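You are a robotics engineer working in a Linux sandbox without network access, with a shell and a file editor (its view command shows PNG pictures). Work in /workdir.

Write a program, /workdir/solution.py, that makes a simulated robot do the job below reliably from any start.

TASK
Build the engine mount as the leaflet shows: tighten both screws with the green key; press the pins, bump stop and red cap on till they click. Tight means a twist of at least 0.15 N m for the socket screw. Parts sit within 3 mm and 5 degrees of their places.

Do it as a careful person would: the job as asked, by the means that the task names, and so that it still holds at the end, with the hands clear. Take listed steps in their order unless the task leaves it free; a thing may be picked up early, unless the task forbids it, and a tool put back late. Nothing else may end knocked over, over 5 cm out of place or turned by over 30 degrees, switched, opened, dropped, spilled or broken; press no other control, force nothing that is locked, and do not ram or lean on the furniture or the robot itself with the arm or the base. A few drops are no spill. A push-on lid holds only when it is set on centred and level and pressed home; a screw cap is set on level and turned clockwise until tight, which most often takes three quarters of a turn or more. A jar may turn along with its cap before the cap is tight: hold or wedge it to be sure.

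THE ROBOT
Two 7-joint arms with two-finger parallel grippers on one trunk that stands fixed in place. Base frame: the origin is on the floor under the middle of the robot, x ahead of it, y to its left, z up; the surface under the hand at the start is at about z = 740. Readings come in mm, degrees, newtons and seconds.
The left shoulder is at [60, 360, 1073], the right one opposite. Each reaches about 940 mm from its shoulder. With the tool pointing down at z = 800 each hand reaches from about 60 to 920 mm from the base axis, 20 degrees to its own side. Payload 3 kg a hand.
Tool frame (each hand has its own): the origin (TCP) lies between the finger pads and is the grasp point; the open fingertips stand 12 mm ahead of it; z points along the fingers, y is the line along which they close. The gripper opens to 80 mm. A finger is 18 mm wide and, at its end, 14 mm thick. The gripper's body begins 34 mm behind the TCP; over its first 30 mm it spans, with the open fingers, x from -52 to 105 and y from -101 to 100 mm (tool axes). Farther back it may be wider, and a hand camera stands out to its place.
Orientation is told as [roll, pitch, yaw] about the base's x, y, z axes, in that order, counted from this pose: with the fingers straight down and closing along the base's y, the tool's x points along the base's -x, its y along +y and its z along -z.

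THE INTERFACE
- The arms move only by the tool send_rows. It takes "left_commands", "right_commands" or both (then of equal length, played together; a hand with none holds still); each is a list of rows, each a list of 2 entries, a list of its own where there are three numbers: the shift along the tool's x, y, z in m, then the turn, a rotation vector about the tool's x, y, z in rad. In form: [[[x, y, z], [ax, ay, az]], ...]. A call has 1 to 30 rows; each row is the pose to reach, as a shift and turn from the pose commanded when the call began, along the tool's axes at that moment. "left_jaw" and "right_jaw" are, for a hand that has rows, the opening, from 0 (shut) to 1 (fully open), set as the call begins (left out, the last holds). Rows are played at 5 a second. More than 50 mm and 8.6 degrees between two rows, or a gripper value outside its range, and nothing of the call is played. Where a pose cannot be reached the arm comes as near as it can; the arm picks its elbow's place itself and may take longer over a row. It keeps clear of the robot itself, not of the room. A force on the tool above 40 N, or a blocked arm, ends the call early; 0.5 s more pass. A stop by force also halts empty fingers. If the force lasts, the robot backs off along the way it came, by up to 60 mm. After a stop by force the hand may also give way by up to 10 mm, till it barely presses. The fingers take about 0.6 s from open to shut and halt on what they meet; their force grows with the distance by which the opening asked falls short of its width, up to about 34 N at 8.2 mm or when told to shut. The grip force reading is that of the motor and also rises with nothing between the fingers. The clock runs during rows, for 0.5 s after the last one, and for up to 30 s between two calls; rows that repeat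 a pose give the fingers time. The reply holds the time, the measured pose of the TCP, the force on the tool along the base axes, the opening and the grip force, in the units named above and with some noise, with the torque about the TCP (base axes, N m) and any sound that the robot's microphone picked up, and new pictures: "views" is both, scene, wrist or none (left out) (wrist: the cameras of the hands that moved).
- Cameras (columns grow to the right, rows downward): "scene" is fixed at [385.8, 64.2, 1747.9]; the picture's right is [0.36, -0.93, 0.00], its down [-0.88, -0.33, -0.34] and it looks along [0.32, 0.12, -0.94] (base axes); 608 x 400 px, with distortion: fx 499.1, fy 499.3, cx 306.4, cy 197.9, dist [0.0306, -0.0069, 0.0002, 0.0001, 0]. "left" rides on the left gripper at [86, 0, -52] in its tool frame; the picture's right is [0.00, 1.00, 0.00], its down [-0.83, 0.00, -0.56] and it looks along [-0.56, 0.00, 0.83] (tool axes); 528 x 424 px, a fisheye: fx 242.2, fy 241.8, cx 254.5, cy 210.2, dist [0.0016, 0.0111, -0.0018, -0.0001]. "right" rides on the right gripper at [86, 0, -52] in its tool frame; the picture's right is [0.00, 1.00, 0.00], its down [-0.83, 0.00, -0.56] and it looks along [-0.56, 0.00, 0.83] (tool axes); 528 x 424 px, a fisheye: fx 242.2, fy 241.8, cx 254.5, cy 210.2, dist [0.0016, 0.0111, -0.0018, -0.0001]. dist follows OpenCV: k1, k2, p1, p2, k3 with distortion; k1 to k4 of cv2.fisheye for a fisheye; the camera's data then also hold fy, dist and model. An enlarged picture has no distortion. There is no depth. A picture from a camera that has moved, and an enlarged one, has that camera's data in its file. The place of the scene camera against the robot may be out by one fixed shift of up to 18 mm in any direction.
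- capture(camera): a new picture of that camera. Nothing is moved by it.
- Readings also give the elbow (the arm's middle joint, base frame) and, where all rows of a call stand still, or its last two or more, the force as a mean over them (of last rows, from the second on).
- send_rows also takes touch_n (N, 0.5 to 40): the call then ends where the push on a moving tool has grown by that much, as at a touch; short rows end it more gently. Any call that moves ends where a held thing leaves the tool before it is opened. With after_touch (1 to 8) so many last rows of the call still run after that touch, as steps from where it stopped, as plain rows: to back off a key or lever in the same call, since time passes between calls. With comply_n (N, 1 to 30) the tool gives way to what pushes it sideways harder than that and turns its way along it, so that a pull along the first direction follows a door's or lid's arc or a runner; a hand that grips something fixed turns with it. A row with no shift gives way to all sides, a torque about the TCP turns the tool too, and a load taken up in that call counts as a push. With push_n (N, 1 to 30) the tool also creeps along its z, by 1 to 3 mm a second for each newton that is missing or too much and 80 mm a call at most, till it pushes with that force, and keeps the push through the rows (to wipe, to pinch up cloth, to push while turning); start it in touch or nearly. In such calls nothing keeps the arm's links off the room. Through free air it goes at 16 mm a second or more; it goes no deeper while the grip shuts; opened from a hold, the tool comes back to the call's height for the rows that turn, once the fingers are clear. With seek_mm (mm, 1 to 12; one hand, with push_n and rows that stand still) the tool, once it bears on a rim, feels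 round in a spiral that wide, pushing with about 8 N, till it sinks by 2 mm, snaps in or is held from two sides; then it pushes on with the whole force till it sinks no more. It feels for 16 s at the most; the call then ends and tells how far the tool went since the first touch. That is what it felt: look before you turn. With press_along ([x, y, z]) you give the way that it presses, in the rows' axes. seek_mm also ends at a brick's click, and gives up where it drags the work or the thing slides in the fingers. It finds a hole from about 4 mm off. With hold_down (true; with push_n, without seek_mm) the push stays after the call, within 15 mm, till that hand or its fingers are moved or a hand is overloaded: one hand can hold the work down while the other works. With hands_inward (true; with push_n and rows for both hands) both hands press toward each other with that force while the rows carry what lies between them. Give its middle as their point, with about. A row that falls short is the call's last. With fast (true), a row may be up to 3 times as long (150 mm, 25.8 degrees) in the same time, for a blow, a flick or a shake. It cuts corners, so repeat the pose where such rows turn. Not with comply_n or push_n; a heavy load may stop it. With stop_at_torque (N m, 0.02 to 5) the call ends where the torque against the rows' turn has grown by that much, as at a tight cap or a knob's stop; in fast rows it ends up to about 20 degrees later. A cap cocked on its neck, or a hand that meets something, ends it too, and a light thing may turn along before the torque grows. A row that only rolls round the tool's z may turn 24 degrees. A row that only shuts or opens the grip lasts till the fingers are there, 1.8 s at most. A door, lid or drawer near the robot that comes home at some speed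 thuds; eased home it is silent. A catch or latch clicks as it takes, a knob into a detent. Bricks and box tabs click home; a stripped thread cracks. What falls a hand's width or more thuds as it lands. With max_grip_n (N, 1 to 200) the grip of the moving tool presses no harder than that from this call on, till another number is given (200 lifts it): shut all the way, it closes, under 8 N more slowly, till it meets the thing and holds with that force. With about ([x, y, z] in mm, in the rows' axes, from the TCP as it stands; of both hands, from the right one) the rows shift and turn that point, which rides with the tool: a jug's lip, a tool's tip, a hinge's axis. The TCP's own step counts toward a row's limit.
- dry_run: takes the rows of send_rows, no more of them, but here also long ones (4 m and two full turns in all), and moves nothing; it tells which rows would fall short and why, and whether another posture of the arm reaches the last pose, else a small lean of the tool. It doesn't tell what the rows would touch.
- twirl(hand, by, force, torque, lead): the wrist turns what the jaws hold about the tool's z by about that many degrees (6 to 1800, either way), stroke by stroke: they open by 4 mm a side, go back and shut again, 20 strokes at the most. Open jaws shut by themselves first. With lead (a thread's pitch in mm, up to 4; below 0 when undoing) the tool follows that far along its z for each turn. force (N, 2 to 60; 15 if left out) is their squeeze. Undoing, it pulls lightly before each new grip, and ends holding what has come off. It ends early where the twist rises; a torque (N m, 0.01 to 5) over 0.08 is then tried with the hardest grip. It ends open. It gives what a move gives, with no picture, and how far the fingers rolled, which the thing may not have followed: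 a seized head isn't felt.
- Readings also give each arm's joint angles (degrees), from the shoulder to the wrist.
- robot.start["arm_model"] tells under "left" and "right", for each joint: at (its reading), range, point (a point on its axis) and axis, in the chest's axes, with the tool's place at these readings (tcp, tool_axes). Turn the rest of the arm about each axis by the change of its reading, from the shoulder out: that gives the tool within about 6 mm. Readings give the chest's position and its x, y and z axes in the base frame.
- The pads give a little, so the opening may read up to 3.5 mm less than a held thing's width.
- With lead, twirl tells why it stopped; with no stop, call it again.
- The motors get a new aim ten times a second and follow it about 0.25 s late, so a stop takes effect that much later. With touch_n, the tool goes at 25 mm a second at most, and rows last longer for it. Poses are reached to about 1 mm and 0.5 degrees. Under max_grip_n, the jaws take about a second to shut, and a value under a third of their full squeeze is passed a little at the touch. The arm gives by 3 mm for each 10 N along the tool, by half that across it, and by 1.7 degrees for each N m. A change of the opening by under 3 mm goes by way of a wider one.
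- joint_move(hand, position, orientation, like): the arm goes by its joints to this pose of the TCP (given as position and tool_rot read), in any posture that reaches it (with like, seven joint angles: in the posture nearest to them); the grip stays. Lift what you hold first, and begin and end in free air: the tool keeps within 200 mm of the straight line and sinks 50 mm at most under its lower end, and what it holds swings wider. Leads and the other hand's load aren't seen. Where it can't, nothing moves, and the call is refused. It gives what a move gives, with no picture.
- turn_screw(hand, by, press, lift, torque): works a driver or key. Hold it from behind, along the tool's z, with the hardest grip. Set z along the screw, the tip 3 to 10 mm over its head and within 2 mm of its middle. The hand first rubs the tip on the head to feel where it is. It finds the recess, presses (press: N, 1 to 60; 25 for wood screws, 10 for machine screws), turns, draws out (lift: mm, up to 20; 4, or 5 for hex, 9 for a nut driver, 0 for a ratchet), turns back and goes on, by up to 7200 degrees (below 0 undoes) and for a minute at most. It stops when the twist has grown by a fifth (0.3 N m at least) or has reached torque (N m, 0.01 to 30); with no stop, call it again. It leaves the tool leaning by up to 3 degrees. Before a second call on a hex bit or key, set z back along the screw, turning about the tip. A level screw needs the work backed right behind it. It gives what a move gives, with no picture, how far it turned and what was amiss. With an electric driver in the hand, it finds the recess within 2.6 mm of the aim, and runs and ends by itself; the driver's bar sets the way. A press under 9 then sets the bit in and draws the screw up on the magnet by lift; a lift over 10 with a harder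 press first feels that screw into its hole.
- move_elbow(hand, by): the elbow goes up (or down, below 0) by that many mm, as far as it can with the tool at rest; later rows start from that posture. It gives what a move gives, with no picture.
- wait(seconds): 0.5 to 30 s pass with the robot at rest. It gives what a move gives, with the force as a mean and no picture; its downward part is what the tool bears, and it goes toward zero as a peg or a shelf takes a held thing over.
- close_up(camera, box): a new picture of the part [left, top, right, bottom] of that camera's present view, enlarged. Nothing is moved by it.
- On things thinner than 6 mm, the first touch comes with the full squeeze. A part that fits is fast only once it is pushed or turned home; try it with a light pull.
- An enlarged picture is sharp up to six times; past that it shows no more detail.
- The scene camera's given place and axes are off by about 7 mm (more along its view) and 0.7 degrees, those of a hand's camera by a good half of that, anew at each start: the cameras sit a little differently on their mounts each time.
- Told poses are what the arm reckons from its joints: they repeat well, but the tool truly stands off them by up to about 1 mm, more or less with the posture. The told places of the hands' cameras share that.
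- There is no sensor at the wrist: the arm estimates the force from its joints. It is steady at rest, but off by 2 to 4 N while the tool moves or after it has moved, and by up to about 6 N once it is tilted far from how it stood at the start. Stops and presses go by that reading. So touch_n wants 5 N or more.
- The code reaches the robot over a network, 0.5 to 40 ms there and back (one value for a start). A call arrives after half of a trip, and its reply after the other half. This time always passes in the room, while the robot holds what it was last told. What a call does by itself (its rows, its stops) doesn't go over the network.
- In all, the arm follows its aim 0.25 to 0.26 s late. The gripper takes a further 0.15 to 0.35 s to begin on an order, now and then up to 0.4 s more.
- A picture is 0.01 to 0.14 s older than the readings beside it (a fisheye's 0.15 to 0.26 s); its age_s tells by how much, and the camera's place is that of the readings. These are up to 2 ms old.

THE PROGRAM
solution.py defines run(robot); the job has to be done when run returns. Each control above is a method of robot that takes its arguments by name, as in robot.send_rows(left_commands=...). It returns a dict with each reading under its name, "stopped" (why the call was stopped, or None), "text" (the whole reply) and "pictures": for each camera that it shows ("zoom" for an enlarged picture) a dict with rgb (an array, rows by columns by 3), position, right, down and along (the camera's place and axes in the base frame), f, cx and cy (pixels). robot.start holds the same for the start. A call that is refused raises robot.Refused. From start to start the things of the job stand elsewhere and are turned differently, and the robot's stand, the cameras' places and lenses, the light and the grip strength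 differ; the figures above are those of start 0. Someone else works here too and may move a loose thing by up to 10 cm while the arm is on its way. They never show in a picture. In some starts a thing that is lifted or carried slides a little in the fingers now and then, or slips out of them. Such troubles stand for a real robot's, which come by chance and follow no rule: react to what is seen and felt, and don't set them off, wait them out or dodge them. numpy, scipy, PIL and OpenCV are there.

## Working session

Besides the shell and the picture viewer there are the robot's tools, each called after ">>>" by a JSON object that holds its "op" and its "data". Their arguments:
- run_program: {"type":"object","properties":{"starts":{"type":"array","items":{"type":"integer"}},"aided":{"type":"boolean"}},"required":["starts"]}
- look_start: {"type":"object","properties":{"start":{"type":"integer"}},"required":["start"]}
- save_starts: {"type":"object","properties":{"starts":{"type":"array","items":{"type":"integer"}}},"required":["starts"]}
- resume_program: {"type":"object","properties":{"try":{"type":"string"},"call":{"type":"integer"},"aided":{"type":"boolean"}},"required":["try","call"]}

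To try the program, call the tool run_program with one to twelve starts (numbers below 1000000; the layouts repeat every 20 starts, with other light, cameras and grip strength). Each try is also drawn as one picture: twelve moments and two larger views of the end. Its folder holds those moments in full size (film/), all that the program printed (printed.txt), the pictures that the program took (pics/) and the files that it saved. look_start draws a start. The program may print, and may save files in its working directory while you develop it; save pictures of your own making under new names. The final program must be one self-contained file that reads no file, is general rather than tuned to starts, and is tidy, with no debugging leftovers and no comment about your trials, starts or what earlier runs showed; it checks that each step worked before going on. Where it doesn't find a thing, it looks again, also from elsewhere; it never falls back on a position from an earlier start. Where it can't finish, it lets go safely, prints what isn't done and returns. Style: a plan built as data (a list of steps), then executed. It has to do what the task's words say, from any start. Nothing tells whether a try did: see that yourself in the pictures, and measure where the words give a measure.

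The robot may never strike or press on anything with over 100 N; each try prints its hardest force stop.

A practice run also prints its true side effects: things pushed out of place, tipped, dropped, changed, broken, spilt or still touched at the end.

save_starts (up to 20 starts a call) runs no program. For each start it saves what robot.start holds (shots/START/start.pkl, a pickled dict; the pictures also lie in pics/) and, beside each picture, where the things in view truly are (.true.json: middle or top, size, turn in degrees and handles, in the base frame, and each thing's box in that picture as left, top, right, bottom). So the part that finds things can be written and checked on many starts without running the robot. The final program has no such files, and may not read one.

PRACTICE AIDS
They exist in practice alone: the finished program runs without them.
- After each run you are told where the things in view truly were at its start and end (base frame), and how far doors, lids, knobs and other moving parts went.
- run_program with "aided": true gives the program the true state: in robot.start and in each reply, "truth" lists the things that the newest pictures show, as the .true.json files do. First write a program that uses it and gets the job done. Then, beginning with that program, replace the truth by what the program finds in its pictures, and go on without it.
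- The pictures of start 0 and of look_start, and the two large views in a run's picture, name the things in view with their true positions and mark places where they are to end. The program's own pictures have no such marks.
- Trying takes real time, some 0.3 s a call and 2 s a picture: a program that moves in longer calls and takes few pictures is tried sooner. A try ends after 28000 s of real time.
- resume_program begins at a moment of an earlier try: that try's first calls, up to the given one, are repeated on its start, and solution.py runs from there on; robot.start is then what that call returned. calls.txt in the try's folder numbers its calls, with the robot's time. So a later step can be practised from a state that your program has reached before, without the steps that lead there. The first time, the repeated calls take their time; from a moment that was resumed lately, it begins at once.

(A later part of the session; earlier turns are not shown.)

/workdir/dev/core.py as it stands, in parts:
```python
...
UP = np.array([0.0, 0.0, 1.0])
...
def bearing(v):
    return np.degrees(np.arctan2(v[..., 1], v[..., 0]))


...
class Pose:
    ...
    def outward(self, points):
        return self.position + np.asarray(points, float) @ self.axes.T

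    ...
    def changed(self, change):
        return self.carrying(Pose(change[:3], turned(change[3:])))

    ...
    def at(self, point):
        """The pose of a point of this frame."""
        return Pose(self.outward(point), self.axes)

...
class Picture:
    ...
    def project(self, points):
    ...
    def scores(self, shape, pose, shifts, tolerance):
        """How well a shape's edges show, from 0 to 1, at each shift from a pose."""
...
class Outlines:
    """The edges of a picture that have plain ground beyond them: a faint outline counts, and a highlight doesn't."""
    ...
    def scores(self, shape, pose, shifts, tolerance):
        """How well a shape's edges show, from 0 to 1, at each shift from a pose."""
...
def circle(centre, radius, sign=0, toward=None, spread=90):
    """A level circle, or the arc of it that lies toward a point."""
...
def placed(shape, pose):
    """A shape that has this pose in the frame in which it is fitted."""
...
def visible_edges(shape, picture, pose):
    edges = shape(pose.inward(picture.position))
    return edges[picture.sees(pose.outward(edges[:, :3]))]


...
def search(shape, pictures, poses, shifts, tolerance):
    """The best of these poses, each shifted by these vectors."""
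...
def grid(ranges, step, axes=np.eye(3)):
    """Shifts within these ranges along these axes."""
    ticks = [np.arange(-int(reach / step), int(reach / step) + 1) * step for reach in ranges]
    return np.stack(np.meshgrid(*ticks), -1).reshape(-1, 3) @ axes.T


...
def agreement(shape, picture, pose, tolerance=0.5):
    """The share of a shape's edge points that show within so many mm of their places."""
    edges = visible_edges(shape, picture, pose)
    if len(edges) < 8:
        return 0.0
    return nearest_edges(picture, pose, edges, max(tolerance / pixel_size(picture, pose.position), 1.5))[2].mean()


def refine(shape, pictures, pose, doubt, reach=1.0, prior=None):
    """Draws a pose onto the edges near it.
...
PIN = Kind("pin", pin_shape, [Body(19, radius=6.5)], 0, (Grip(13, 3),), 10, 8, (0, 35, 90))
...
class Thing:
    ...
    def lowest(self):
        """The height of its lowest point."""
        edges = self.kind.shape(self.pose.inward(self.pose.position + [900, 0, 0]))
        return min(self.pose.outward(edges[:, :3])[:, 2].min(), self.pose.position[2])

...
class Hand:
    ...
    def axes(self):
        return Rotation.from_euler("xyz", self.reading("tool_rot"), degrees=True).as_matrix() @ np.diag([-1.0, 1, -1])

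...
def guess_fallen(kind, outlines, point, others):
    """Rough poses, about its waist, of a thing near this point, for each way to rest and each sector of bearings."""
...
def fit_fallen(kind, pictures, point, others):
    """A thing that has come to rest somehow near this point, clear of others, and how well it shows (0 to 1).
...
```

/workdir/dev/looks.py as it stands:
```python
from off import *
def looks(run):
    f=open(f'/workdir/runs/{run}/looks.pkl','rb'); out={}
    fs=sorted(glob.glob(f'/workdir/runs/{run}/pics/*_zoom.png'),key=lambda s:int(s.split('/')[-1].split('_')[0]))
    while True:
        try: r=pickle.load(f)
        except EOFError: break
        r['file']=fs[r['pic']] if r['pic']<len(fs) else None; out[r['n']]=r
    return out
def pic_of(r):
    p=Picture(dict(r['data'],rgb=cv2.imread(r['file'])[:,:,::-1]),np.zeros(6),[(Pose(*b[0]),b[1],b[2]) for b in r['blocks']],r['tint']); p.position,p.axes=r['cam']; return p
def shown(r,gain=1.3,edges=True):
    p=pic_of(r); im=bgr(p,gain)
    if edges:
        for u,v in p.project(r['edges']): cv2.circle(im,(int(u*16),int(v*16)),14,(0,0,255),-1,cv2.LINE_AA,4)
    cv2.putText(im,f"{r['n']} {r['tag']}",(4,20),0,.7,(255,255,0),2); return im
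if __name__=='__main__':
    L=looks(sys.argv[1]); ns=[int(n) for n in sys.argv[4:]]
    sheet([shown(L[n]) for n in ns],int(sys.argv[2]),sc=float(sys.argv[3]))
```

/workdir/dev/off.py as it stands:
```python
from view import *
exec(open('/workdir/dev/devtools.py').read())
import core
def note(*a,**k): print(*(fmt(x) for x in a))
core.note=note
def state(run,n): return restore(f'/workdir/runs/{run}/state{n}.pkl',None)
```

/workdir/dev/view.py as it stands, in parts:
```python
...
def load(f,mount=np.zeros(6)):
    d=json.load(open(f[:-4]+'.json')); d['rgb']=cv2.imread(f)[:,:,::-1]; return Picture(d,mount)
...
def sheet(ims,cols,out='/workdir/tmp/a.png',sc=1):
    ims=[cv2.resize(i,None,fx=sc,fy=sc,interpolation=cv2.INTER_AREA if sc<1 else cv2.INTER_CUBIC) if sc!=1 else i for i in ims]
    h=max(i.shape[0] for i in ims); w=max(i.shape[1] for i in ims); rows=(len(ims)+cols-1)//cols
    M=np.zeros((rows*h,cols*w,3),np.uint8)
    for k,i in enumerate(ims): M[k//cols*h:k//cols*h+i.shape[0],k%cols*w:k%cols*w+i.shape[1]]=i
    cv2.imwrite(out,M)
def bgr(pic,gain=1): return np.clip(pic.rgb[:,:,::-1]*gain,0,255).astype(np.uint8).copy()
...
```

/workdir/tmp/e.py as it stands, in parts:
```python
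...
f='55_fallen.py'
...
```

```bash
cd /workdir && cat dev/t47.py; cat src/20_pictures.py | sed -n 1,290p
```

```text
from looks import *
import re
core.note=lambda *a,**k:None
def seeks(run,name):
    T=open(f'/workdir/runs/{run}/log.txt',errors='ignore').read().splitlines(); prev=0; step=0; L=looks(run)
    fs={int(f.split('/')[-1].split('_')[0]):f for f in glob.glob(f'/workdir/runs/{run}/pics/*_zoom.png')}
    for l in T:
        m=re.match(r'\[(\d+)\] ',l)
        if not m: continue
        c=int(m[1]); s=re.search(r'== STEP (\d+)',l)
        if s: step=int(s[1])
        m=re.match(r'\[\d+\] seek (\D+) \[(.*?)\] (\S+)',l)
        if m and m[1]==name:
            job=state(run,step); P=[]
            k=re.search(r'#(\d+)',l)
            if not k: continue
            i=L[int(k[1])]['pic']
            for n in sorted(fs)[i-1-(c-prev>=9):i+1]:
                pt=np.array(m[2].split(),float); side='left' if pt[1]+(0,100,-100)[min(len(P),2)]>0 else 'right'
                p=load(fs[n],job.hands[side].mount); p.table_tint=job.hands[side].table_tint; P.append(p)
            k=re.search(r'#(\d+)',l); tr=k and [t for t in L[int(k[1])]['truth'] or [] if TRUE_NAME[name] in t['name'] and 'stand' not in t['name'] and 'centre' in t]
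            yield job,P,np.array(m[2].split(),float),l,tr
        prev=c
if __name__=='__main__':
  for run in sys.argv[1:]:
    print(run)
    for job,P,pt,l,tr in itertools.islice(seeks(run,'key'),7):
        t0=time.time(); th,sh=fit_fallen(KEY,P,pt,[t for t in job.bench.things if t.kind is not KEY])
        print(pt.round(),len(P),'was',l.split('] ')[2][:4],'now %.2f'%sh,th and (middle(KEY,th.pose).round(),round(th.pose.tilt),round(th.lowest())),'true',tr and (tr[0]['centre'],tr[0].get('tilt')),'%.0fs'%(time.time()-t0))


# ---------------------------------------------------------------- pictures

# The logarithms of red and of blue over green, less those of the table top.
PALETTE = {"table": (0, 0), "grey": (0.11, 0.10), "yellow": (0.28, -0.4), "red": (1.1, 0), "orange": (1.05, -0.65),
           "green": (-0.65, -0.4), "blue": (-0.7, 0.95)}


def tint(rgb):
    levels = np.log(cv2.GaussianBlur(rgb, (0, 0), 1.2) + 6)
    return levels[..., [0, 2]] - levels[..., [1]]


class Picture:
    """A picture with its camera.

    mount corrects the camera's told place (a shift and a turn in its own axes); blocks are boxes that hide things;
    table_tint is how this camera renders the table top.
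    """

    def __init__(self, data, mount=(0, 0, 0, 0, 0, 0), blocks=(), table_tint=None):
        self.data, self.blocks, self.table_tint, self.gradients = data, list(blocks), table_tint, {}
        self.rgb = np.asarray(data["rgb"], np.float32)
        told = np.column_stack([data["right"], data["down"], data["along"]])
        self.position = np.asarray(data["position"], float) + told @ mount[:3]
        self.axes = told @ turned(mount[3:])

    def project(self, points):
        data = self.data
        local = (np.asarray(points, float) - self.position) @ self.axes
        if data.get("model") == "fisheye":
            off_axis = np.hypot(local[..., 0], local[..., 1]) + 1e-9
            angle = np.arctan2(off_axis, local[..., 2])
            bent = angle * (1 + sum(k * angle ** (2 * i + 2) for i, k in enumerate(data["dist"])))
            flat = local[..., :2] * (bent / off_axis)[..., None]
        else:
            flat = local[..., :2] / np.maximum(local[..., 2:], 1e-3)
        return flat * [data["f"], data.get("fy", data["f"])] + [data["cx"], data["cy"]]

    def covers(self, pixels, border=2):
        rows, columns = self.rgb.shape[:2]
        return np.all((pixels >= border) & (pixels <= [columns - 1 - border, rows - 1 - border]), axis=-1)

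    def sees(self, points, blocks=()):
        seen = self.covers(self.project(points), 4)
        for pose, low, high in [*self.blocks, *blocks]:
            eye = pose.inward(self.position)
            way = (pose.inward(points[seen]) - eye + 1e-9).T
            first, second = (low - eye)[:, None] / way, (high - eye)[:, None] / way
            enters, leaves = np.minimum(first, second).max(0), np.maximum(first, second).min(0)
            seen[seen] = ~((enters < leaves) & (enters < 1) & (leaves > 0))
        return seen

    def sample(self, pixels, image=None):
        """The image's values at these pixels (rows by columns by 2)."""
        image = self.rgb if image is None else image
        return cv2.remap(image, pixels.astype(np.float32), None, cv2.INTER_LINEAR, borderMode=cv2.BORDER_REPLICATE)

    @cached_property
    def colours(self):
        """For each pixel, the number of the nearest colour in the palette."""
        shades = np.array(list(PALETTE.values()), np.float32)
        return (((tint(self.rgb) - self.table_tint)[..., None, :] - shades) ** 2).sum(-1).argmin(-1).astype(np.uint8)

    def shows(self, colour, points):
        """How much of that colour the picture has at these points (rows by columns by 3)."""
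        return self.sample(self.project(points), np.float32(self.colours == list(PALETTE).index(colour)))

    def contrast(self, pixels, normals, signs, blur):
        """The step across each edge point, in grey levels; a sign tells on which side it must be brighter."""
        blur = round(max(blur, 0.8) * 4) / 4
        if blur not in self.gradients:
            soft = cv2.GaussianBlur(self.rgb, (0, 0), blur)
            self.gradients = {blur: [cv2.Sobel(soft, -1, *order) * blur * 2.5 / 8 for order in ((1, 0), (0, 1))]}
        by_column, by_row = (self.sample(pixels, image) for image in self.gradients[blur])
        across = by_column * normals[..., :1] + by_row * normals[..., 1:]
        along = by_row * normals[..., :1] - by_column * normals[..., 1:]
        step = np.where(signs == 0, np.sqrt((across ** 2).mean(-1)), signs * across.mean(-1))
        return np.maximum(step - 0.5 * np.sqrt((along ** 2).mean(-1)), 0)

    def scores(self, shape, pose, shifts, tolerance):
        """How well a shape's edges show, from 0 to 1, at each shift from a pose."""
        edges = visible_edges(shape, self, pose)
        if len(edges) < 8:
            return np.zeros(len(shifts))
        pixels = self.project(pose.outward(edges[:, :3]) + shifts[:, None])
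        blur = 0.6 * tolerance / pixel_size(self, pose.position)
        contrast = self.contrast(pixels, edge_pixels(self, pose, edges)[1], edges[:, 6], blur)
        return (contrast / (contrast + 12)).mean(1)

    @property
    def slopes(self):
        """The slopes of the logarithm of each colour, by column and by row."""
        soft = cv2.GaussianBlur(np.log(self.rgb + 10), (0, 0), 1.2)
        return np.array([cv2.Sobel(soft, -1, *order) * 3 / 8 for order in ((1, 0), (0, 1))])

    @property
    def steepness(self):
        return np.sqrt((self.slopes ** 2).sum(0).mean(-1))


class Outlines:
    """The edges of a picture that have plain ground beyond them: a faint outline counts, and a highlight doesn't."""

    def __init__(self, picture, point):
        self.picture, self.millimetre, self.widened = picture, 1 / pixel_size(picture, point), {}
        slopes, busy, self.maps = picture.slopes, cv2.GaussianBlur(picture.steepness, (0, 0), 1.5), []
        for angle in np.arange(16) * 22.5:
            ways = np.float32(spin(angle)[:2, :2].T)
            across, along = np.sqrt((np.tensordot(ways, slopes, 1) ** 2).mean(-1))
            beyond = ndimage.shift(busy, -max(1.6 * self.millimetre, 6) * ways[0, ::-1], order=0)
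            step = np.maximum(across - along, 0)
            self.maps.append(np.uint8(255 * step ** 2 / (step ** 2 + 0.02 ** 2 + 0.8 * beyond ** 2) + 0.5))

    def scores(self, shape, pose, shifts, tolerance):
        """How well a shape's edges show, from 0 to 1, at each shift from a pose."""
        radius = max(int(0.7 * tolerance * self.millimetre), 1)
        if radius not in self.widened:
            disc = cv2.getStructuringElement(cv2.MORPH_ELLIPSE, (2 * radius + 1,) * 2)
            self.widened[radius] = np.array([cv2.GaussianBlur(cv2.dilate(one, disc), (0, 0), radius / 2) for one in self.maps])
        edges = shape(pose.inward(self.picture.position))
        edges = edges[::max(1, len(edges) // 60)]
        ways = np.round(bearing(edge_pixels(self.picture, pose, edges)[1]) / 22.5).astype(int) % 16
        pixels = self.picture.project(pose.outward(edges[:, :3]) + shifts[:, None]) + 0.5
        columns, rows = np.clip(pixels, 0, np.array(self.maps[0].shape[::-1]) - 1).astype(int).transpose(2, 0, 1)
        return self.widened[radius][ways, rows, columns].mean(1) / 255


# ---------------------------------------------------------------- fitting edge models to pictures
# A shape is a function of the eye's place that gives its visible edge points: rows of (point, tangent, sign).
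# Outlines run anticlockwise as seen; sign +1 means brighter outside, -1 brighter inside, 0 either.

def circle(centre, radius, sign=0, toward=None, spread=90):
    """A level circle, or the arc of it that lies toward a point."""
    middle, spread = (0, 180) if toward is None else (bearing(toward - np.asarray(centre, float)), spread)
    count = max(6, int((24 + 3 * radius) * spread / 180))
    angle = np.radians(middle + spread * (2 * np.arange(count) + 1 - count) / count)
    cos, sin, zero = np.cos(angle), np.sin(angle), np.zeros(count)
    return np.column_stack([centre + radius * np.stack([cos, sin, zero], 1), -sin, cos, zero, zero + sign])


def line(start, end, sign=0, pitch=2.0):
    start, end = np.asarray(start, float), np.asarray(end, float)
    count = max(3, int(np.linalg.norm(end - start) / pitch))
    points = start + (end - start) * ((np.arange(count) + 0.5) / count)[:, None]
    return np.column_stack([points, np.tile([*unit(end - start), sign], (count, 1))])


def rectangle(low, high, z, sign=0, pitch=2.0):
    corners = [(low[0], low[1], z), (high[0], low[1], z), (high[0], high[1], z), (low[0], high[1], z)]
    return np.vstack([line(a, b, sign, pitch) for a, b in zip(corners, corners[1:] + corners[:1])])


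def lathed(profile):
    """Points on a turned body, given by the (radius, height) corners of its profile."""
    angle = np.linspace(0, 2 * np.pi, 72, endpoint=False)
    return np.vstack([np.column_stack([r * np.cos(angle), r * np.sin(angle), 0 * angle + z]) for r, z in profile])


def silhouette(bodies, eye, sign=0, pitch=1.0):
    """The joint silhouette of convex bodies, each given by points on it."""
    middle = np.vstack(bodies).mean(0)
    toward = unit(eye - middle)
    right = unit(np.cross(UP, toward) + [1e-6, 0, 0])

    def flat(points):
        return (points - eye) @ np.column_stack([right, np.cross(toward, right)]) / ((eye - points) @ toward)[:, None]

    hulls = [points[cv2.convexHull(np.float32(flat(points)), returnPoints=False).ravel()] for points in bodies]
    hulls, outlines = [np.vstack([hull, hull[:1]]) for hull in hulls], []
    for hull in hulls:
        steps = np.diff(hull, axis=0)
        run = np.concatenate([[0], np.cumsum(np.linalg.norm(steps - np.outer(steps @ toward, toward), axis=1))])
        ticks = np.arange(pitch / 2, run[-1], pitch)
        edges = np.column_stack([*(np.interp(ticks, run, column) for column in hull.T),
                                 unit(steps[np.searchsorted(run, ticks) - 1]), 0 * ticks + sign])
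        for corners in (flat(other) for other in hulls if other is not hull):
            normals = unit(np.diff(corners, axis=0)[:, ::-1] * [1, -1])
            beyond = (flat(edges[:, :3]) @ normals.T - dot(corners[1:], normals)).max(1)
            edges = edges[beyond * np.linalg.norm(eye - middle) > 0.15]
        outlines.append(edges)
    return np.vstack(outlines)


def behind_cylinder(edges, eye, radius, low, high, centre=(0, 0)):
    """Which edge points an upright cylinder hides."""
    shares = np.linspace(0.003, 0.45, 60)[:, None, None]
    on_the_way = edges[:, :3] + (eye - edges[:, :3]) * shares
    inside = np.linalg.norm(on_the_way[..., :2] - centre, axis=-1) < radius
    return (inside & (on_the_way[..., 2] > low) & (on_the_way[..., 2] < high)).any(0)


def placed(shape, pose):
    """A shape that has this pose in the frame in which it is fitted."""
    def moved(eye):
        edges = shape(pose.inward(eye))
        return np.column_stack([pose.outward(edges[:, :3]), edges[:, 3:6] @ pose.axes.T, edges[:, 6]])

    return moved


def edge_pixels(picture, pose, edges):
    pixels = picture.project(pose.outward(edges[:, :3]))
    tangents = unit(picture.project(pose.outward(edges[:, :3] + 0.01 * edges[:, 3:6])) - pixels)
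    return pixels, tangents[:, ::-1] * [-1, 1]


def visible_edges(shape, picture, pose):
    edges = shape(pose.inward(picture.position))
    return edges[picture.sees(pose.outward(edges[:, :3]))]


def pixel_size(picture, point):
    """Millimetres to a pixel at this point."""
    return 1 / np.linalg.norm(picture.project(point + picture.axes[:, 0]) - picture.project(point))


def search(shape, pictures, poses, shifts, tolerance):
    """The best of these poses, each shifted by these vectors."""
    scores = np.array([sum(picture.scores(shape, pose, shifts, tolerance) for picture in pictures) for pose in poses])
    if not scores.any():
        return poses[len(poses) // 2]
    number, shift = np.unravel_index(scores.argmax(), scores.shape)
    return Pose(poses[number].position + shifts[shift], poses[number].axes)


def grid(ranges, step, axes=np.eye(3)):
    """Shifts within these ranges along these axes."""
    ticks = [np.arange(-int(reach / step), int(reach / step) + 1) * step for reach in ranges]
    return np.stack(np.meshgrid(*ticks), -1).reshape(-1, 3) @ axes.T


def nearest_edges(picture, pose, edges, reach):
    """Where each edge point shows in the picture, its normal there, and how clear it is (0 to 1)."""
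    pixels, normals = edge_pixels(picture, pose, edges)
    offsets = np.arange(-np.ceil(reach) - 1, np.ceil(reach) + 1.1, 0.5)
    contrast = picture.contrast(pixels[:, None] + normals[:, None] * offsets[:, None], normals[:, None],
                                edges[:, 6:], 1.0)
    before, here, after = contrast[:, :-2], contrast[:, 1:-1], contrast[:, 2:]
    worth = np.where((here > before) & (here >= after), here / (here + 25), 0) / (1 + (offsets[1:-1] / reach) ** 2)
    row, peak = np.arange(len(edges)), worth.argmax(1)
    before, here, after = before[row, peak], here[row, peak], after[row, peak]
    offset = offsets[1:-1][peak] + 0.25 * (after - before) / np.maximum(2 * here - before - after, 1e-3)
    clarity = np.where(worth[row, peak] > 0, here ** 2 / (here ** 2 + 8 ** 2), 0)
    return pixels + normals * offset[:, None], normals, clarity


def agreement(shape, picture, pose, tolerance=0.5):
    """The share of a shape's edge points that show within so many mm of their places."""
    edges = visible_edges(shape, picture, pose)
    if len(edges) < 8:
        return 0.0
    return nearest_edges(picture, pose, edges, max(tolerance / pixel_size(picture, pose.position), 1.5))[2].mean()


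def refine(shape, pictures, pose, doubt, reach=1.0, prior=None):
    """Draws a pose onto the edges near it.

    doubt is how far it may lie from the prior (mm along, degrees about the prior's axes). Gives the pose and the
    share of its edge points that the pictures confirm.
    """
    prior, doubt = prior or pose, np.maximum(doubt, 1e-3)
    change = np.concatenate([prior.inward(pose.position), rotation_vector(prior.axes.T @ pose.axes)])
    confirmed = 0.0
    for share in (1, 1, 0.6, 0.4, 0.3, 0.3):
        pose = prior.changed(change)
        normal, pull, hits = np.diag(doubt ** -2.0), -change * doubt ** -2.0, []
        for picture in pictures:
            edges = visible_edges(shape, picture, pose)
            if len(edges) < 8:
                continue
            window = max(share * reach / pixel_size(picture, pose.position), 1.5)
            found, normals, clarity = nearest_edges(picture, pose, edges, window)
            pixels = picture.project(pose.outward(edges[:, :3]))
            slopes = np.column_stack([
                dot(picture.project(prior.changed(change + nudge).outward(edges[:, :3])) - pixels, normals) / 0.01
                for nudge in 0.01 * np.eye(6)])
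            gaps = dot(found - pixels, normals)
            weights = clarity / (1 + (2 * gaps / window) ** 2) ** 2
            normal += slopes.T @ (slopes * weights[:, None])
            pull += slopes.T @ (gaps * weights)
            hits.append(clarity * (np.abs(gaps) < 0.7 * window))
        if not hits:
            return pose, 0.0
        change, confirmed = change + np.linalg.solve(normal, pull), np.concatenate(hits).mean()
    return prior.changed(change), confirmed
```

```bash
cd /workdir/dev && cat > t51.py <<'E'
from looks import *
run='040_start82'; job=state(run,15); L=looks(run)
fs={int(f.split('/')[-1].split('_')[0]):f for f in glob.glob(f'/workdir/runs/{run}/pics/*_zoom.png')}
i=L[70]['pic']; ks=sorted(fs); print(i,ks[i-6:i+1])
P=[]
for n in ks[i-5:i-2]:
    p=load(fs[n],job.hands['right'].mount); p.table_tint=job.hands['right'].table_tint; P.append(p)
pt=np.array([692,-279,750.]); others=[t for t in job.bench.things]
print([(t.kind.name,t.pose.position.round()) for t in others if np.linalg.norm(t.pose.position-pt)<150])
th,sh=fit_fallen(PIN,P,pt,others); print(sh, th and (th.pose.position,th.pose.tilt))
O=[Outlines(p,pt) for p in P]; shape=placed(PIN.shape,Pose(-PIN.waist*UP))
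G=sorted(((np.mean([o.scores(shape,g,np.zeros((1,3)),1.4) for o in O]),g) for g in guess_fallen(PIN,O,pt,others)),key=lambda e:-e[0])
for s,g in G[:12]: print(round(s,2),g.position,round(g.tilt),round(float(bearing(g.axes[:,2]))))
sheet([bgr(p,1.3) for p in P],3,sc=.8)
E
python3 t51.py
```

```text
120 [562, 565, 568, 571, 575, 578, 581]
[('tray', array([ 738., -385.,  740.])), ('ring', array([ 818., -205.,  760.])), ('bush', array([ 818., -205.,  770.])), ('bump stop', array([ 762., -341.,  756.])), ('pin', array([ 762., -385.,  756.]))]
0.48632688593538714 (array([ 701.54, -275.98,  746.46]), 83.59668064791715)
0.78 [ 700.9  -277.52  745.48] 90 25
0.75 [ 700.9  -277.52  745.5 ] 90 30
0.73 [ 699.94 -277.44  746.5 ] 90 25
0.73 [ 699.94 -277.44  746.5 ] 90 30
0.62 [ 694.94 -280.5   745.5 ] 90 -155
0.62 [ 694.94 -280.5   745.5 ] 90 -150
0.62 [ 695.   -280.65  746.5 ] 90 -150
0.61 [ 694.98 -282.06  750.9 ] 90 -155
0.55 [ 691.99 -284.92  745.5 ] 90 175
0.53 [ 702.26 -277.53  748.43] 90 60
0.53 [ 693.26 -282.12  746.5 ] 90 170
0.53 [ 702.94 -277.45  747.97] 90 60
```

View /workdir/tmp/a.png

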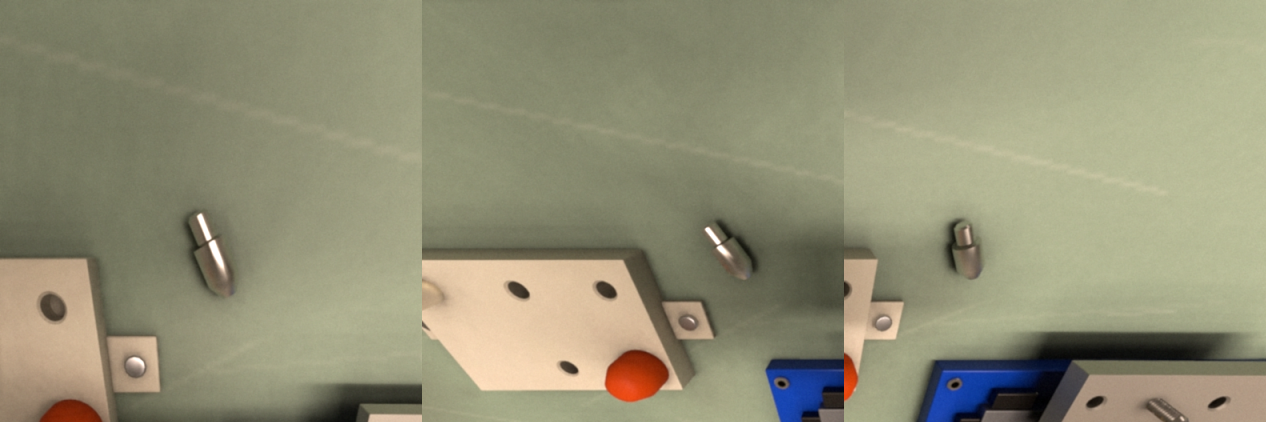

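```bash
cd /workdir/dev && cat >> t51.py <<'E'
step=1.2+PIN.size/50; ims=[]
def score(pose,t): return [round(float(o.scores(shape,pose,np.zeros((1,3)),t)[0]),2) for o in O]
for s,pose in G[:3]:
    for lean, spacing, tolerance in ((24, 8, step), (8, 4, step / 2), (3, 1.5, 0.5)):
        leans = [pose.changed(np.array([0, 0, 0, *turn])) for turn in grid([lean, lean, 0], spacing)]
        pose = search(shape, O, leans, grid([2 * tolerance, 2 * tolerance, 3 * tolerance], tolerance), tolerance)
        print('  ',pose.position,round(pose.tilt),score(pose,tolerance))
    pose, _ = refine(shape, P, pose, [2, 2, 2, 4, 4, 0], step / 2)
    print(pose.position,round(pose.tilt),score(pose,.5),[round(agreement(shape,p,pose),2) for p in P],Thing(PIN,pose.at(-8*UP)).lowest())
    if not ims:
      for p in P:
        im=bgr(p,1.3); e=visible_edges(shape,p,pose); c=p.project(pose.position).astype(int)
        im=cv2.resize(im[c[1]-70:c[1]+70,c[0]-70:c[0]+70],None,fx=3,fy=3)
        for u,v in (p.project(pose.outward(e[:,:3]))-c+70.5)*3-.5: cv2.circle(im,(int(u*16),int(v*16)),14,(0,0,255),-1,cv2.LINE_AA,4)
        ims.append(im)
sheet(ims,3)
E
python3 t51.py | tail -12; grep -n "def load" -A8 view.py
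```

```text
   [ 700.9  -277.52  744.02] 74 [0.83, 0.76, 0.79]
   [ 700.9  -277.52  744.75] 78 [0.71, 0.68, 0.68]
   [ 701.4  -277.52  743.25] 78 [0.72, 0.71, 0.66]
[ 701.58 -277.53  743.45] 81 [0.7, 0.72, 0.63] [np.float64(0.54), np.float64(0.53), np.float64(0.55)] 735.8240043163469
   [ 700.9  -277.52  744.03] 82 [0.85, 0.77, 0.78]
   [ 700.9  -277.52  744.03] 78 [0.71, 0.67, 0.67]
   [ 701.4  -277.52  744.03] 78 [0.71, 0.71, 0.68]
[ 701.49 -277.41  743.71] 80 [0.69, 0.72, 0.68] [np.float64(0.54), np.float64(0.54), np.float64(0.56)] 735.9409178243883
   [ 701.41 -277.44  743.57] 74 [0.82, 0.78, 0.76]
   [ 701.41 -277.44  743.57] 82 [0.7, 0.72, 0.65]
   [ 701.41 -277.44  743.57] 81 [0.69, 0.71, 0.68]
[ 701.54 -277.45  743.59] 81 [0.71, 0.71, 0.67] [np.float64(0.54), np.float64(0.54), np.float64(0.57)] 735.909385537442
5:def load(f,mount=np.zeros(6)):
6-    d=json.load(open(f[:-4]+'.json')); d['rgb']=cv2.imread(f)[:,:,::-1]; return Picture(d,mount)
7-def top(pic,c,half,z,step,grid=10,gain=1):
8-    c=np.array(c,float)[:2]; half=np.array(half)*np.ones(2)
9-    x,y=np.meshgrid(np.arange(c[0]-half[0],c[0]+half[0],step),np.arange(c[1]-half[1],c[1]+half[1],step),indexing='ij'); px=pic.project(np.stack([x,y,0*x+z],-1)); im,ok=pic.sample(px),pic.covers(px); im=np.clip(im*ok[...,None]*gain,0,255).astype(np.uint8)[:,:,::-1].copy()
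10-    if grid:
11-        for a in np.arange(-(half[0]//grid)*grid,half[0],grid):
12-            for b in np.arange(-(half[1]//grid)*grid,half[1],grid):
13-                cv2.circle(im,(int(round((b+half[1])/step)),int(round((a+half[0])/step))),1 if (a or b) else 3,(0,0,255),-1)
```

View /workdir/tmp/a.png

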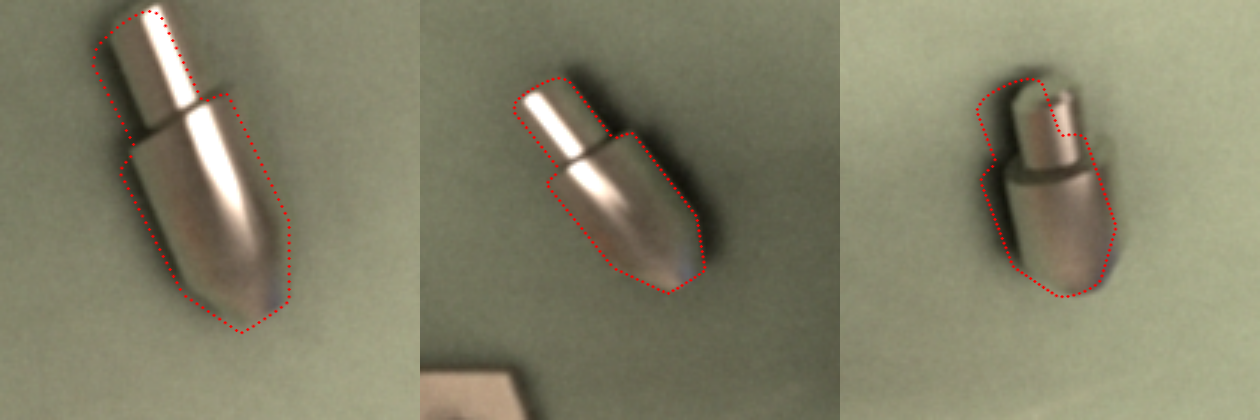

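```bash
cd /workdir && grep -l "restore(" dev/e*.py | tail -4; cat dev/e23.py | head -30; cat dev/ed.py; cat src/50_survey.py
```

```text
dev/e17.py
dev/e7.py
dev/e8.py
dev/e9.py
def drop(job,kind,rng):
    seat=[s for s in SEATS if s.kind is (SCREW if kind is KEY else kind)][int(rng.integers(2))*(kind in (SCREW,PIN,BUSH,RING))]
    goal=job.fixture.pose.at(seat.place)
    opts=[(t,s) for t in job.loose(kind) for s in ways_to_take(job.bench,t).values()]
    if not opts: note('no way',kind.name); return
    thing,st=max(opts,key=lambda o:o[1].worth-.01*abs(o[1].lean-20)-o[1].grip.drawback); hand=job.hands[st.side]; p0=thing.pose.position.copy()
    job.pick(thing,st); h=travel_height(kind,hand.hold,hand.lean); hand.move(at_height(hand.aim,h),step=25)
    way=(goal.position-p0)*[1,1,0]
    if kind in (CAP,BUSH):
        share=rng.uniform(0,.3); hand.move(hand.aim+share*way,lean=hand.lean-25); hand.move(hand.aim-(h-TABLE-85)*UP); hand.move(hand.aim,lean=hand.lean-0,opening=st.grip.width+8,rest=6)
    else:
        share=rng.uniform(0,.7); hand.move(hand.aim+share*way,rest=0); hand.move(hand.aim+unit(way)*50,step=15,opening=st.grip.width+8,rest=6)
    hand.move(at_height(hand.aim,980)); hand.grip(0,5)
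    return hand,p0+share*way
def report(job,kind,hand,at):
    hand.look(hand.aim+CUBE*[400,400,0]-240*UP)
    return [(np.round(t['centre']).astype(int).tolist(),t.get('tilt')) for t in TRUTH[0] or [] if TRUE_NAME[kind.name] in t['name'] and 'centre' in t and 'leaf' not in t['name']]
ORDER=(PIN,CAP,SCREW,BUSH,STOP,KEY,RING,PLATE,ARM)
def run(robot):
    job=Job(Counted(robot)); job.set_out(); save(job,'state1.pkl')
    seed=int(abs(job.fixture.pose.position).sum()*100); rng=np.random.default_rng(seed)
    for i in range(COUNT):
        kind=ORDER[(seed+i)%len(ORDER)]
        try:
            r=drop(job,kind,rng)
            if not r: continue
            T=report(job,kind,*r); note('== DROPPED',kind.name,T,time.strftime('%H:%M:%S')); print('dropped',kind.name,T,'call',NCALL[0]); save(job,f'state{i+2}.pkl')
        except (Trouble,robot.Refused) as e:
            note('TROUBLE in drop',kind.name,e); print('in drop',e)
        def check(job):
def sub(path, old, new, count=1):
    path='/workdir/src/'+path if not path.startswith('/') else path
    s=open(path).read(); assert s.count(old)==count, (path, old, s.count(old))
    open(path,'w').write(s.replace(old,new))
def between(path, start, end, new):
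    path='/workdir/src/'+path if not path.startswith('/') else path
    s=open(path).read(); assert s.count(start)==1,(start,s.count(start)); i=s.index(start); j=s.index(end,i+1) if end else len(s)
    open(path,'w').write(s[:i]+new+s[j:])


# ---------------------------------------------------------------- finding things on the table

CELL = 1.5
CELLS = np.stack(np.meshgrid(np.arange(530, 1010, CELL), np.arange(-690, 690, CELL), [TABLE], indexing="ij"), -1)[:, :, 0]


def cell_of(points):
    """Row and column of the table's cell under each point."""
    index = np.round((points[..., :2] - CELLS[0, 0, :2]) / CELL).astype(int)
    return tuple(np.moveaxis(np.clip(index, 0, np.array(CELLS.shape[:2]) - 1), -1, 0))


def table_end(picture):
    """The y at which the green of the table ends on the right."""
    ys = np.arange(-1000, -450, 2.0)
    strip = np.stack(np.meshgrid(np.arange(560, 760, 5.0), ys, [TABLE], indexing="ij"), -1)[:, :, 0]
    redness = np.median(picture.sample(picture.project(strip), tint(picture.rgb))[..., 0], axis=0)
    return ys[ndimage.gaussian_filter1d(redness, 8, order=1).argmin()]


def colour_map(pictures, colour, height):
    """For each cell, the share of the pictures that show this colour at this height above it."""
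    points = CELLS + height * UP
    seen = [picture.sees(points) for picture in pictures]
    shown = sum(picture.shows(colour, points) * mask for picture, mask in zip(pictures, seen))
    return np.float32(shown / np.maximum(sum(seen), 1))


def candidates(kind, pictures, least, base=0.0):
    """Poses at which the pictures have the colours of this kind, with other colours round it; the best first."""
    reach = int((kind.radius + 10) / CELL)
    offsets = CELL * np.stack(np.mgrid[-reach:reach + 1, -reach:reach + 1], -1)
    layers = {}
    for body in kind.bodies:
        if body.colour:
            layers.setdefault((body.colour, base + body.top), []).append(body)
    maps = {layer: colour_map(pictures, *layer) for layer in layers}
    best, best_yaw = np.zeros(CELLS.shape[:2]), np.zeros(CELLS.shape[:2])
    for yaw in range(0, max(kind.period, 1), 5):
        local = offsets @ spin(yaw)[:2, :2]
        gap = np.min([body.distance(local) for body in kind.bodies], axis=0)
        score = 0
        for layer, bodies in layers.items():
            inside = np.any([(body.distance(local) < -0.5) & (np.linalg.norm(local - body.centre, axis=-1) >= body.hole)
                             for body in bodies], axis=0)
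            around = (gap > 2) & (np.min([body.distance(local) for body in bodies], axis=0) < 8)
            score += cv2.filter2D(maps[layer], -1, inside / inside.sum() - around / around.sum()) / len(layers)
        best_yaw[score > best] = yaw
        best = np.maximum(best, score)
    while best.max() > least:
        cell = np.unravel_index(best.argmax(), best.shape)
        yield Pose(CELLS[cell] + base * UP, spin(wrap(best_yaw[cell], kind.period or 360))), best[cell]
        best[np.linalg.norm(CELLS - CELLS[cell], axis=-1) < max(kind.radius, 15)] = 0


def fit_standing(kind, pictures, pose, reach=3.0):
    """The pose of an upright thing near this one, at the same height, and the share of its edges that show."""
    pictures = sorted(pictures, key=lambda picture: (not picture.sees(pose.position[None])[0],
                                                     np.linalg.norm(picture.position - pose.position)))
    turns = np.arange(-7.5, 7.6, 1.5) if kind.period else (0,)
    step = max(0.6, pixel_size(pictures[0], pose.position))
    pose = search(kind.shape, pictures[:1], [pose.spun(turn) for turn in turns], grid([reach, reach, 0], step), 1.3 * step)
    return refine(kind.shape, pictures[:None if kind.period else 2], pose, [3, 3, 0, 0, 0, 3 if kind.period else 0], 2 * step)


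def fit_leaning(kind, picture, pose):
    """The pose of a thing that stands in a hole here and may lean in it, and the share of its edges that show."""
    leans = [pose.changed(np.array([0, 0, 0, *lean])) for lean in grid([18, 18, 0], 2) if np.linalg.norm(lean) < 19]
    pose = search(kind.shape, [picture], leans, grid([2, 2, 0], 1, pose.axes), 1.5)
    pose = search(kind.shape, [picture], [pose.spun(turn) for turn in range(-12, 13, 2)], grid([2, 2, 1], 0.5, pose.axes), 0.8)
    return refine(kind.shape, [picture], pose, [2, 2, 0.5, 2, 2, 3], 1.5)


def fit_hanging_key(picture, pose, heading):
    """The key's pose between the fingers, where it sinks and swings, and the share of its tip's edges that show."""
    pose = search(handle_shape, [picture], [pose.at(HANDLE * UP)], grid([0.5, 0, 12], 0.25, spin(heading)) - 10 * UP, 0.5)
    pose, _ = refine(handle_shape, [picture], pose, [0, 0, 2, 0, 0, 0])
    swings = [pose.changed(np.array([0, 0, 0, roll, swing, 0]))
              for swing in np.arange(-20, 20, 0.4) for roll in (-1.2, -0.6, 0, 0.6, 1.2)]
    pose = search(tip_shape, [picture], swings, np.zeros((1, 3)), 0.3)
    pose, share = refine(tip_shape, [picture], pose, [0, 0, 0, 1, 1, 0], 0.6)
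    return pose.at(-HANDLE * UP), share


def socket_turn(picture, top):
    """The bearing of a corner of the hexagon socket at this place, from the directions of the edges in it."""
    offsets = grid([3.6, 3.6, 0], 0.08).reshape(91, 91, 3)
    by_y, by_x = np.gradient(cv2.GaussianBlur(picture.sample(picture.project(top + offsets)).mean(-1), (0, 0), 1.3))
    slopes = (by_x + 1j * by_y)[np.linalg.norm(offsets, axis=-1) < 3.3]
    return np.angle(-(np.abs(slopes) ** 2 * np.exp(6j * np.angle(slopes))).sum(), deg=True) / 6


def clutter_map(pictures, things):
    """Heights of what stands on the table besides these things, and where the bare table shows.

    Its height is not known: it counts as 50 mm high, or as a board that leans back if it runs out of view.
    """
    blocks = [block for thing in things for block in thing.blocks(4)]
    seen = [picture.sees(CELLS, blocks) for picture in pictures]
    bare = np.any([mask & (picture.shows("table", CELLS) > 0.5) for picture, mask in zip(pictures, seen)], axis=0)
    taken = ndimage.binary_opening(np.any(seen, axis=0) & ~bare, iterations=2)
    taken &= np.logical_or.accumulate(ndimage.binary_opening(bare, iterations=5), axis=0)
    board = np.logical_and.accumulate(~ndimage.binary_opening(bare, iterations=3)[::-1], axis=0)[::-1]
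    board &= np.logical_or.accumulate(board & taken, axis=0)
    heights = np.where(board, 1.7 * CELL * np.cumsum(board, axis=0), 50 * taken)
    return ndimage.maximum_filter(heights, 5), bare


def fit_camera(pictures, fixture):
    """The correction of a camera's mount with which the fixture's bolts agree in all its pictures."""
    marks = []
    for picture in pictures:
        if picture.sees(fixture.outward(BOLTS)).all():
            poses = [fixture.spun(turn) for turn in np.arange(-9, 9.1, 1.5)]
            pose = search(fixture_shape, [picture], poses, grid([21, 21, 4.5], 1.5) * [1, 1, 2], 1.5)
            for bolt in BOLTS:
                head = search(round_shape(2.2, 1), [picture], [pose.at(bolt)], grid([4, 4, 0], 0.5), 0.7)
                head, share = refine(round_shape(2.2, 1), [picture], head, [2, 2, 0, 0, 0, 0], 0.8)
                if share > 0.7:
                    marks.append((dict(picture.data, rgb=[]), bolt, picture.project(head.position)))
    if len(marks) < 14:
        raise Trouble("the fixture's bolts don't show")

    def misses(guess):
        pose = fixture.changed(np.array([*guess[6:8], 0, 0, 0, guess[8]]))
        gaps = [Picture(data, guess[:6]).project(pose.outward(bolt)) - pixel for data, bolt, pixel in marks]
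        return np.concatenate([*gaps, 0.5 * guess[3:6]])

    best = least_squares(misses, np.zeros(9), loss="cauchy", f_scale=0.7)
    note("camera", len(marks), best.x, np.median(np.abs(best.fun)))
    return best.x[:6]
```

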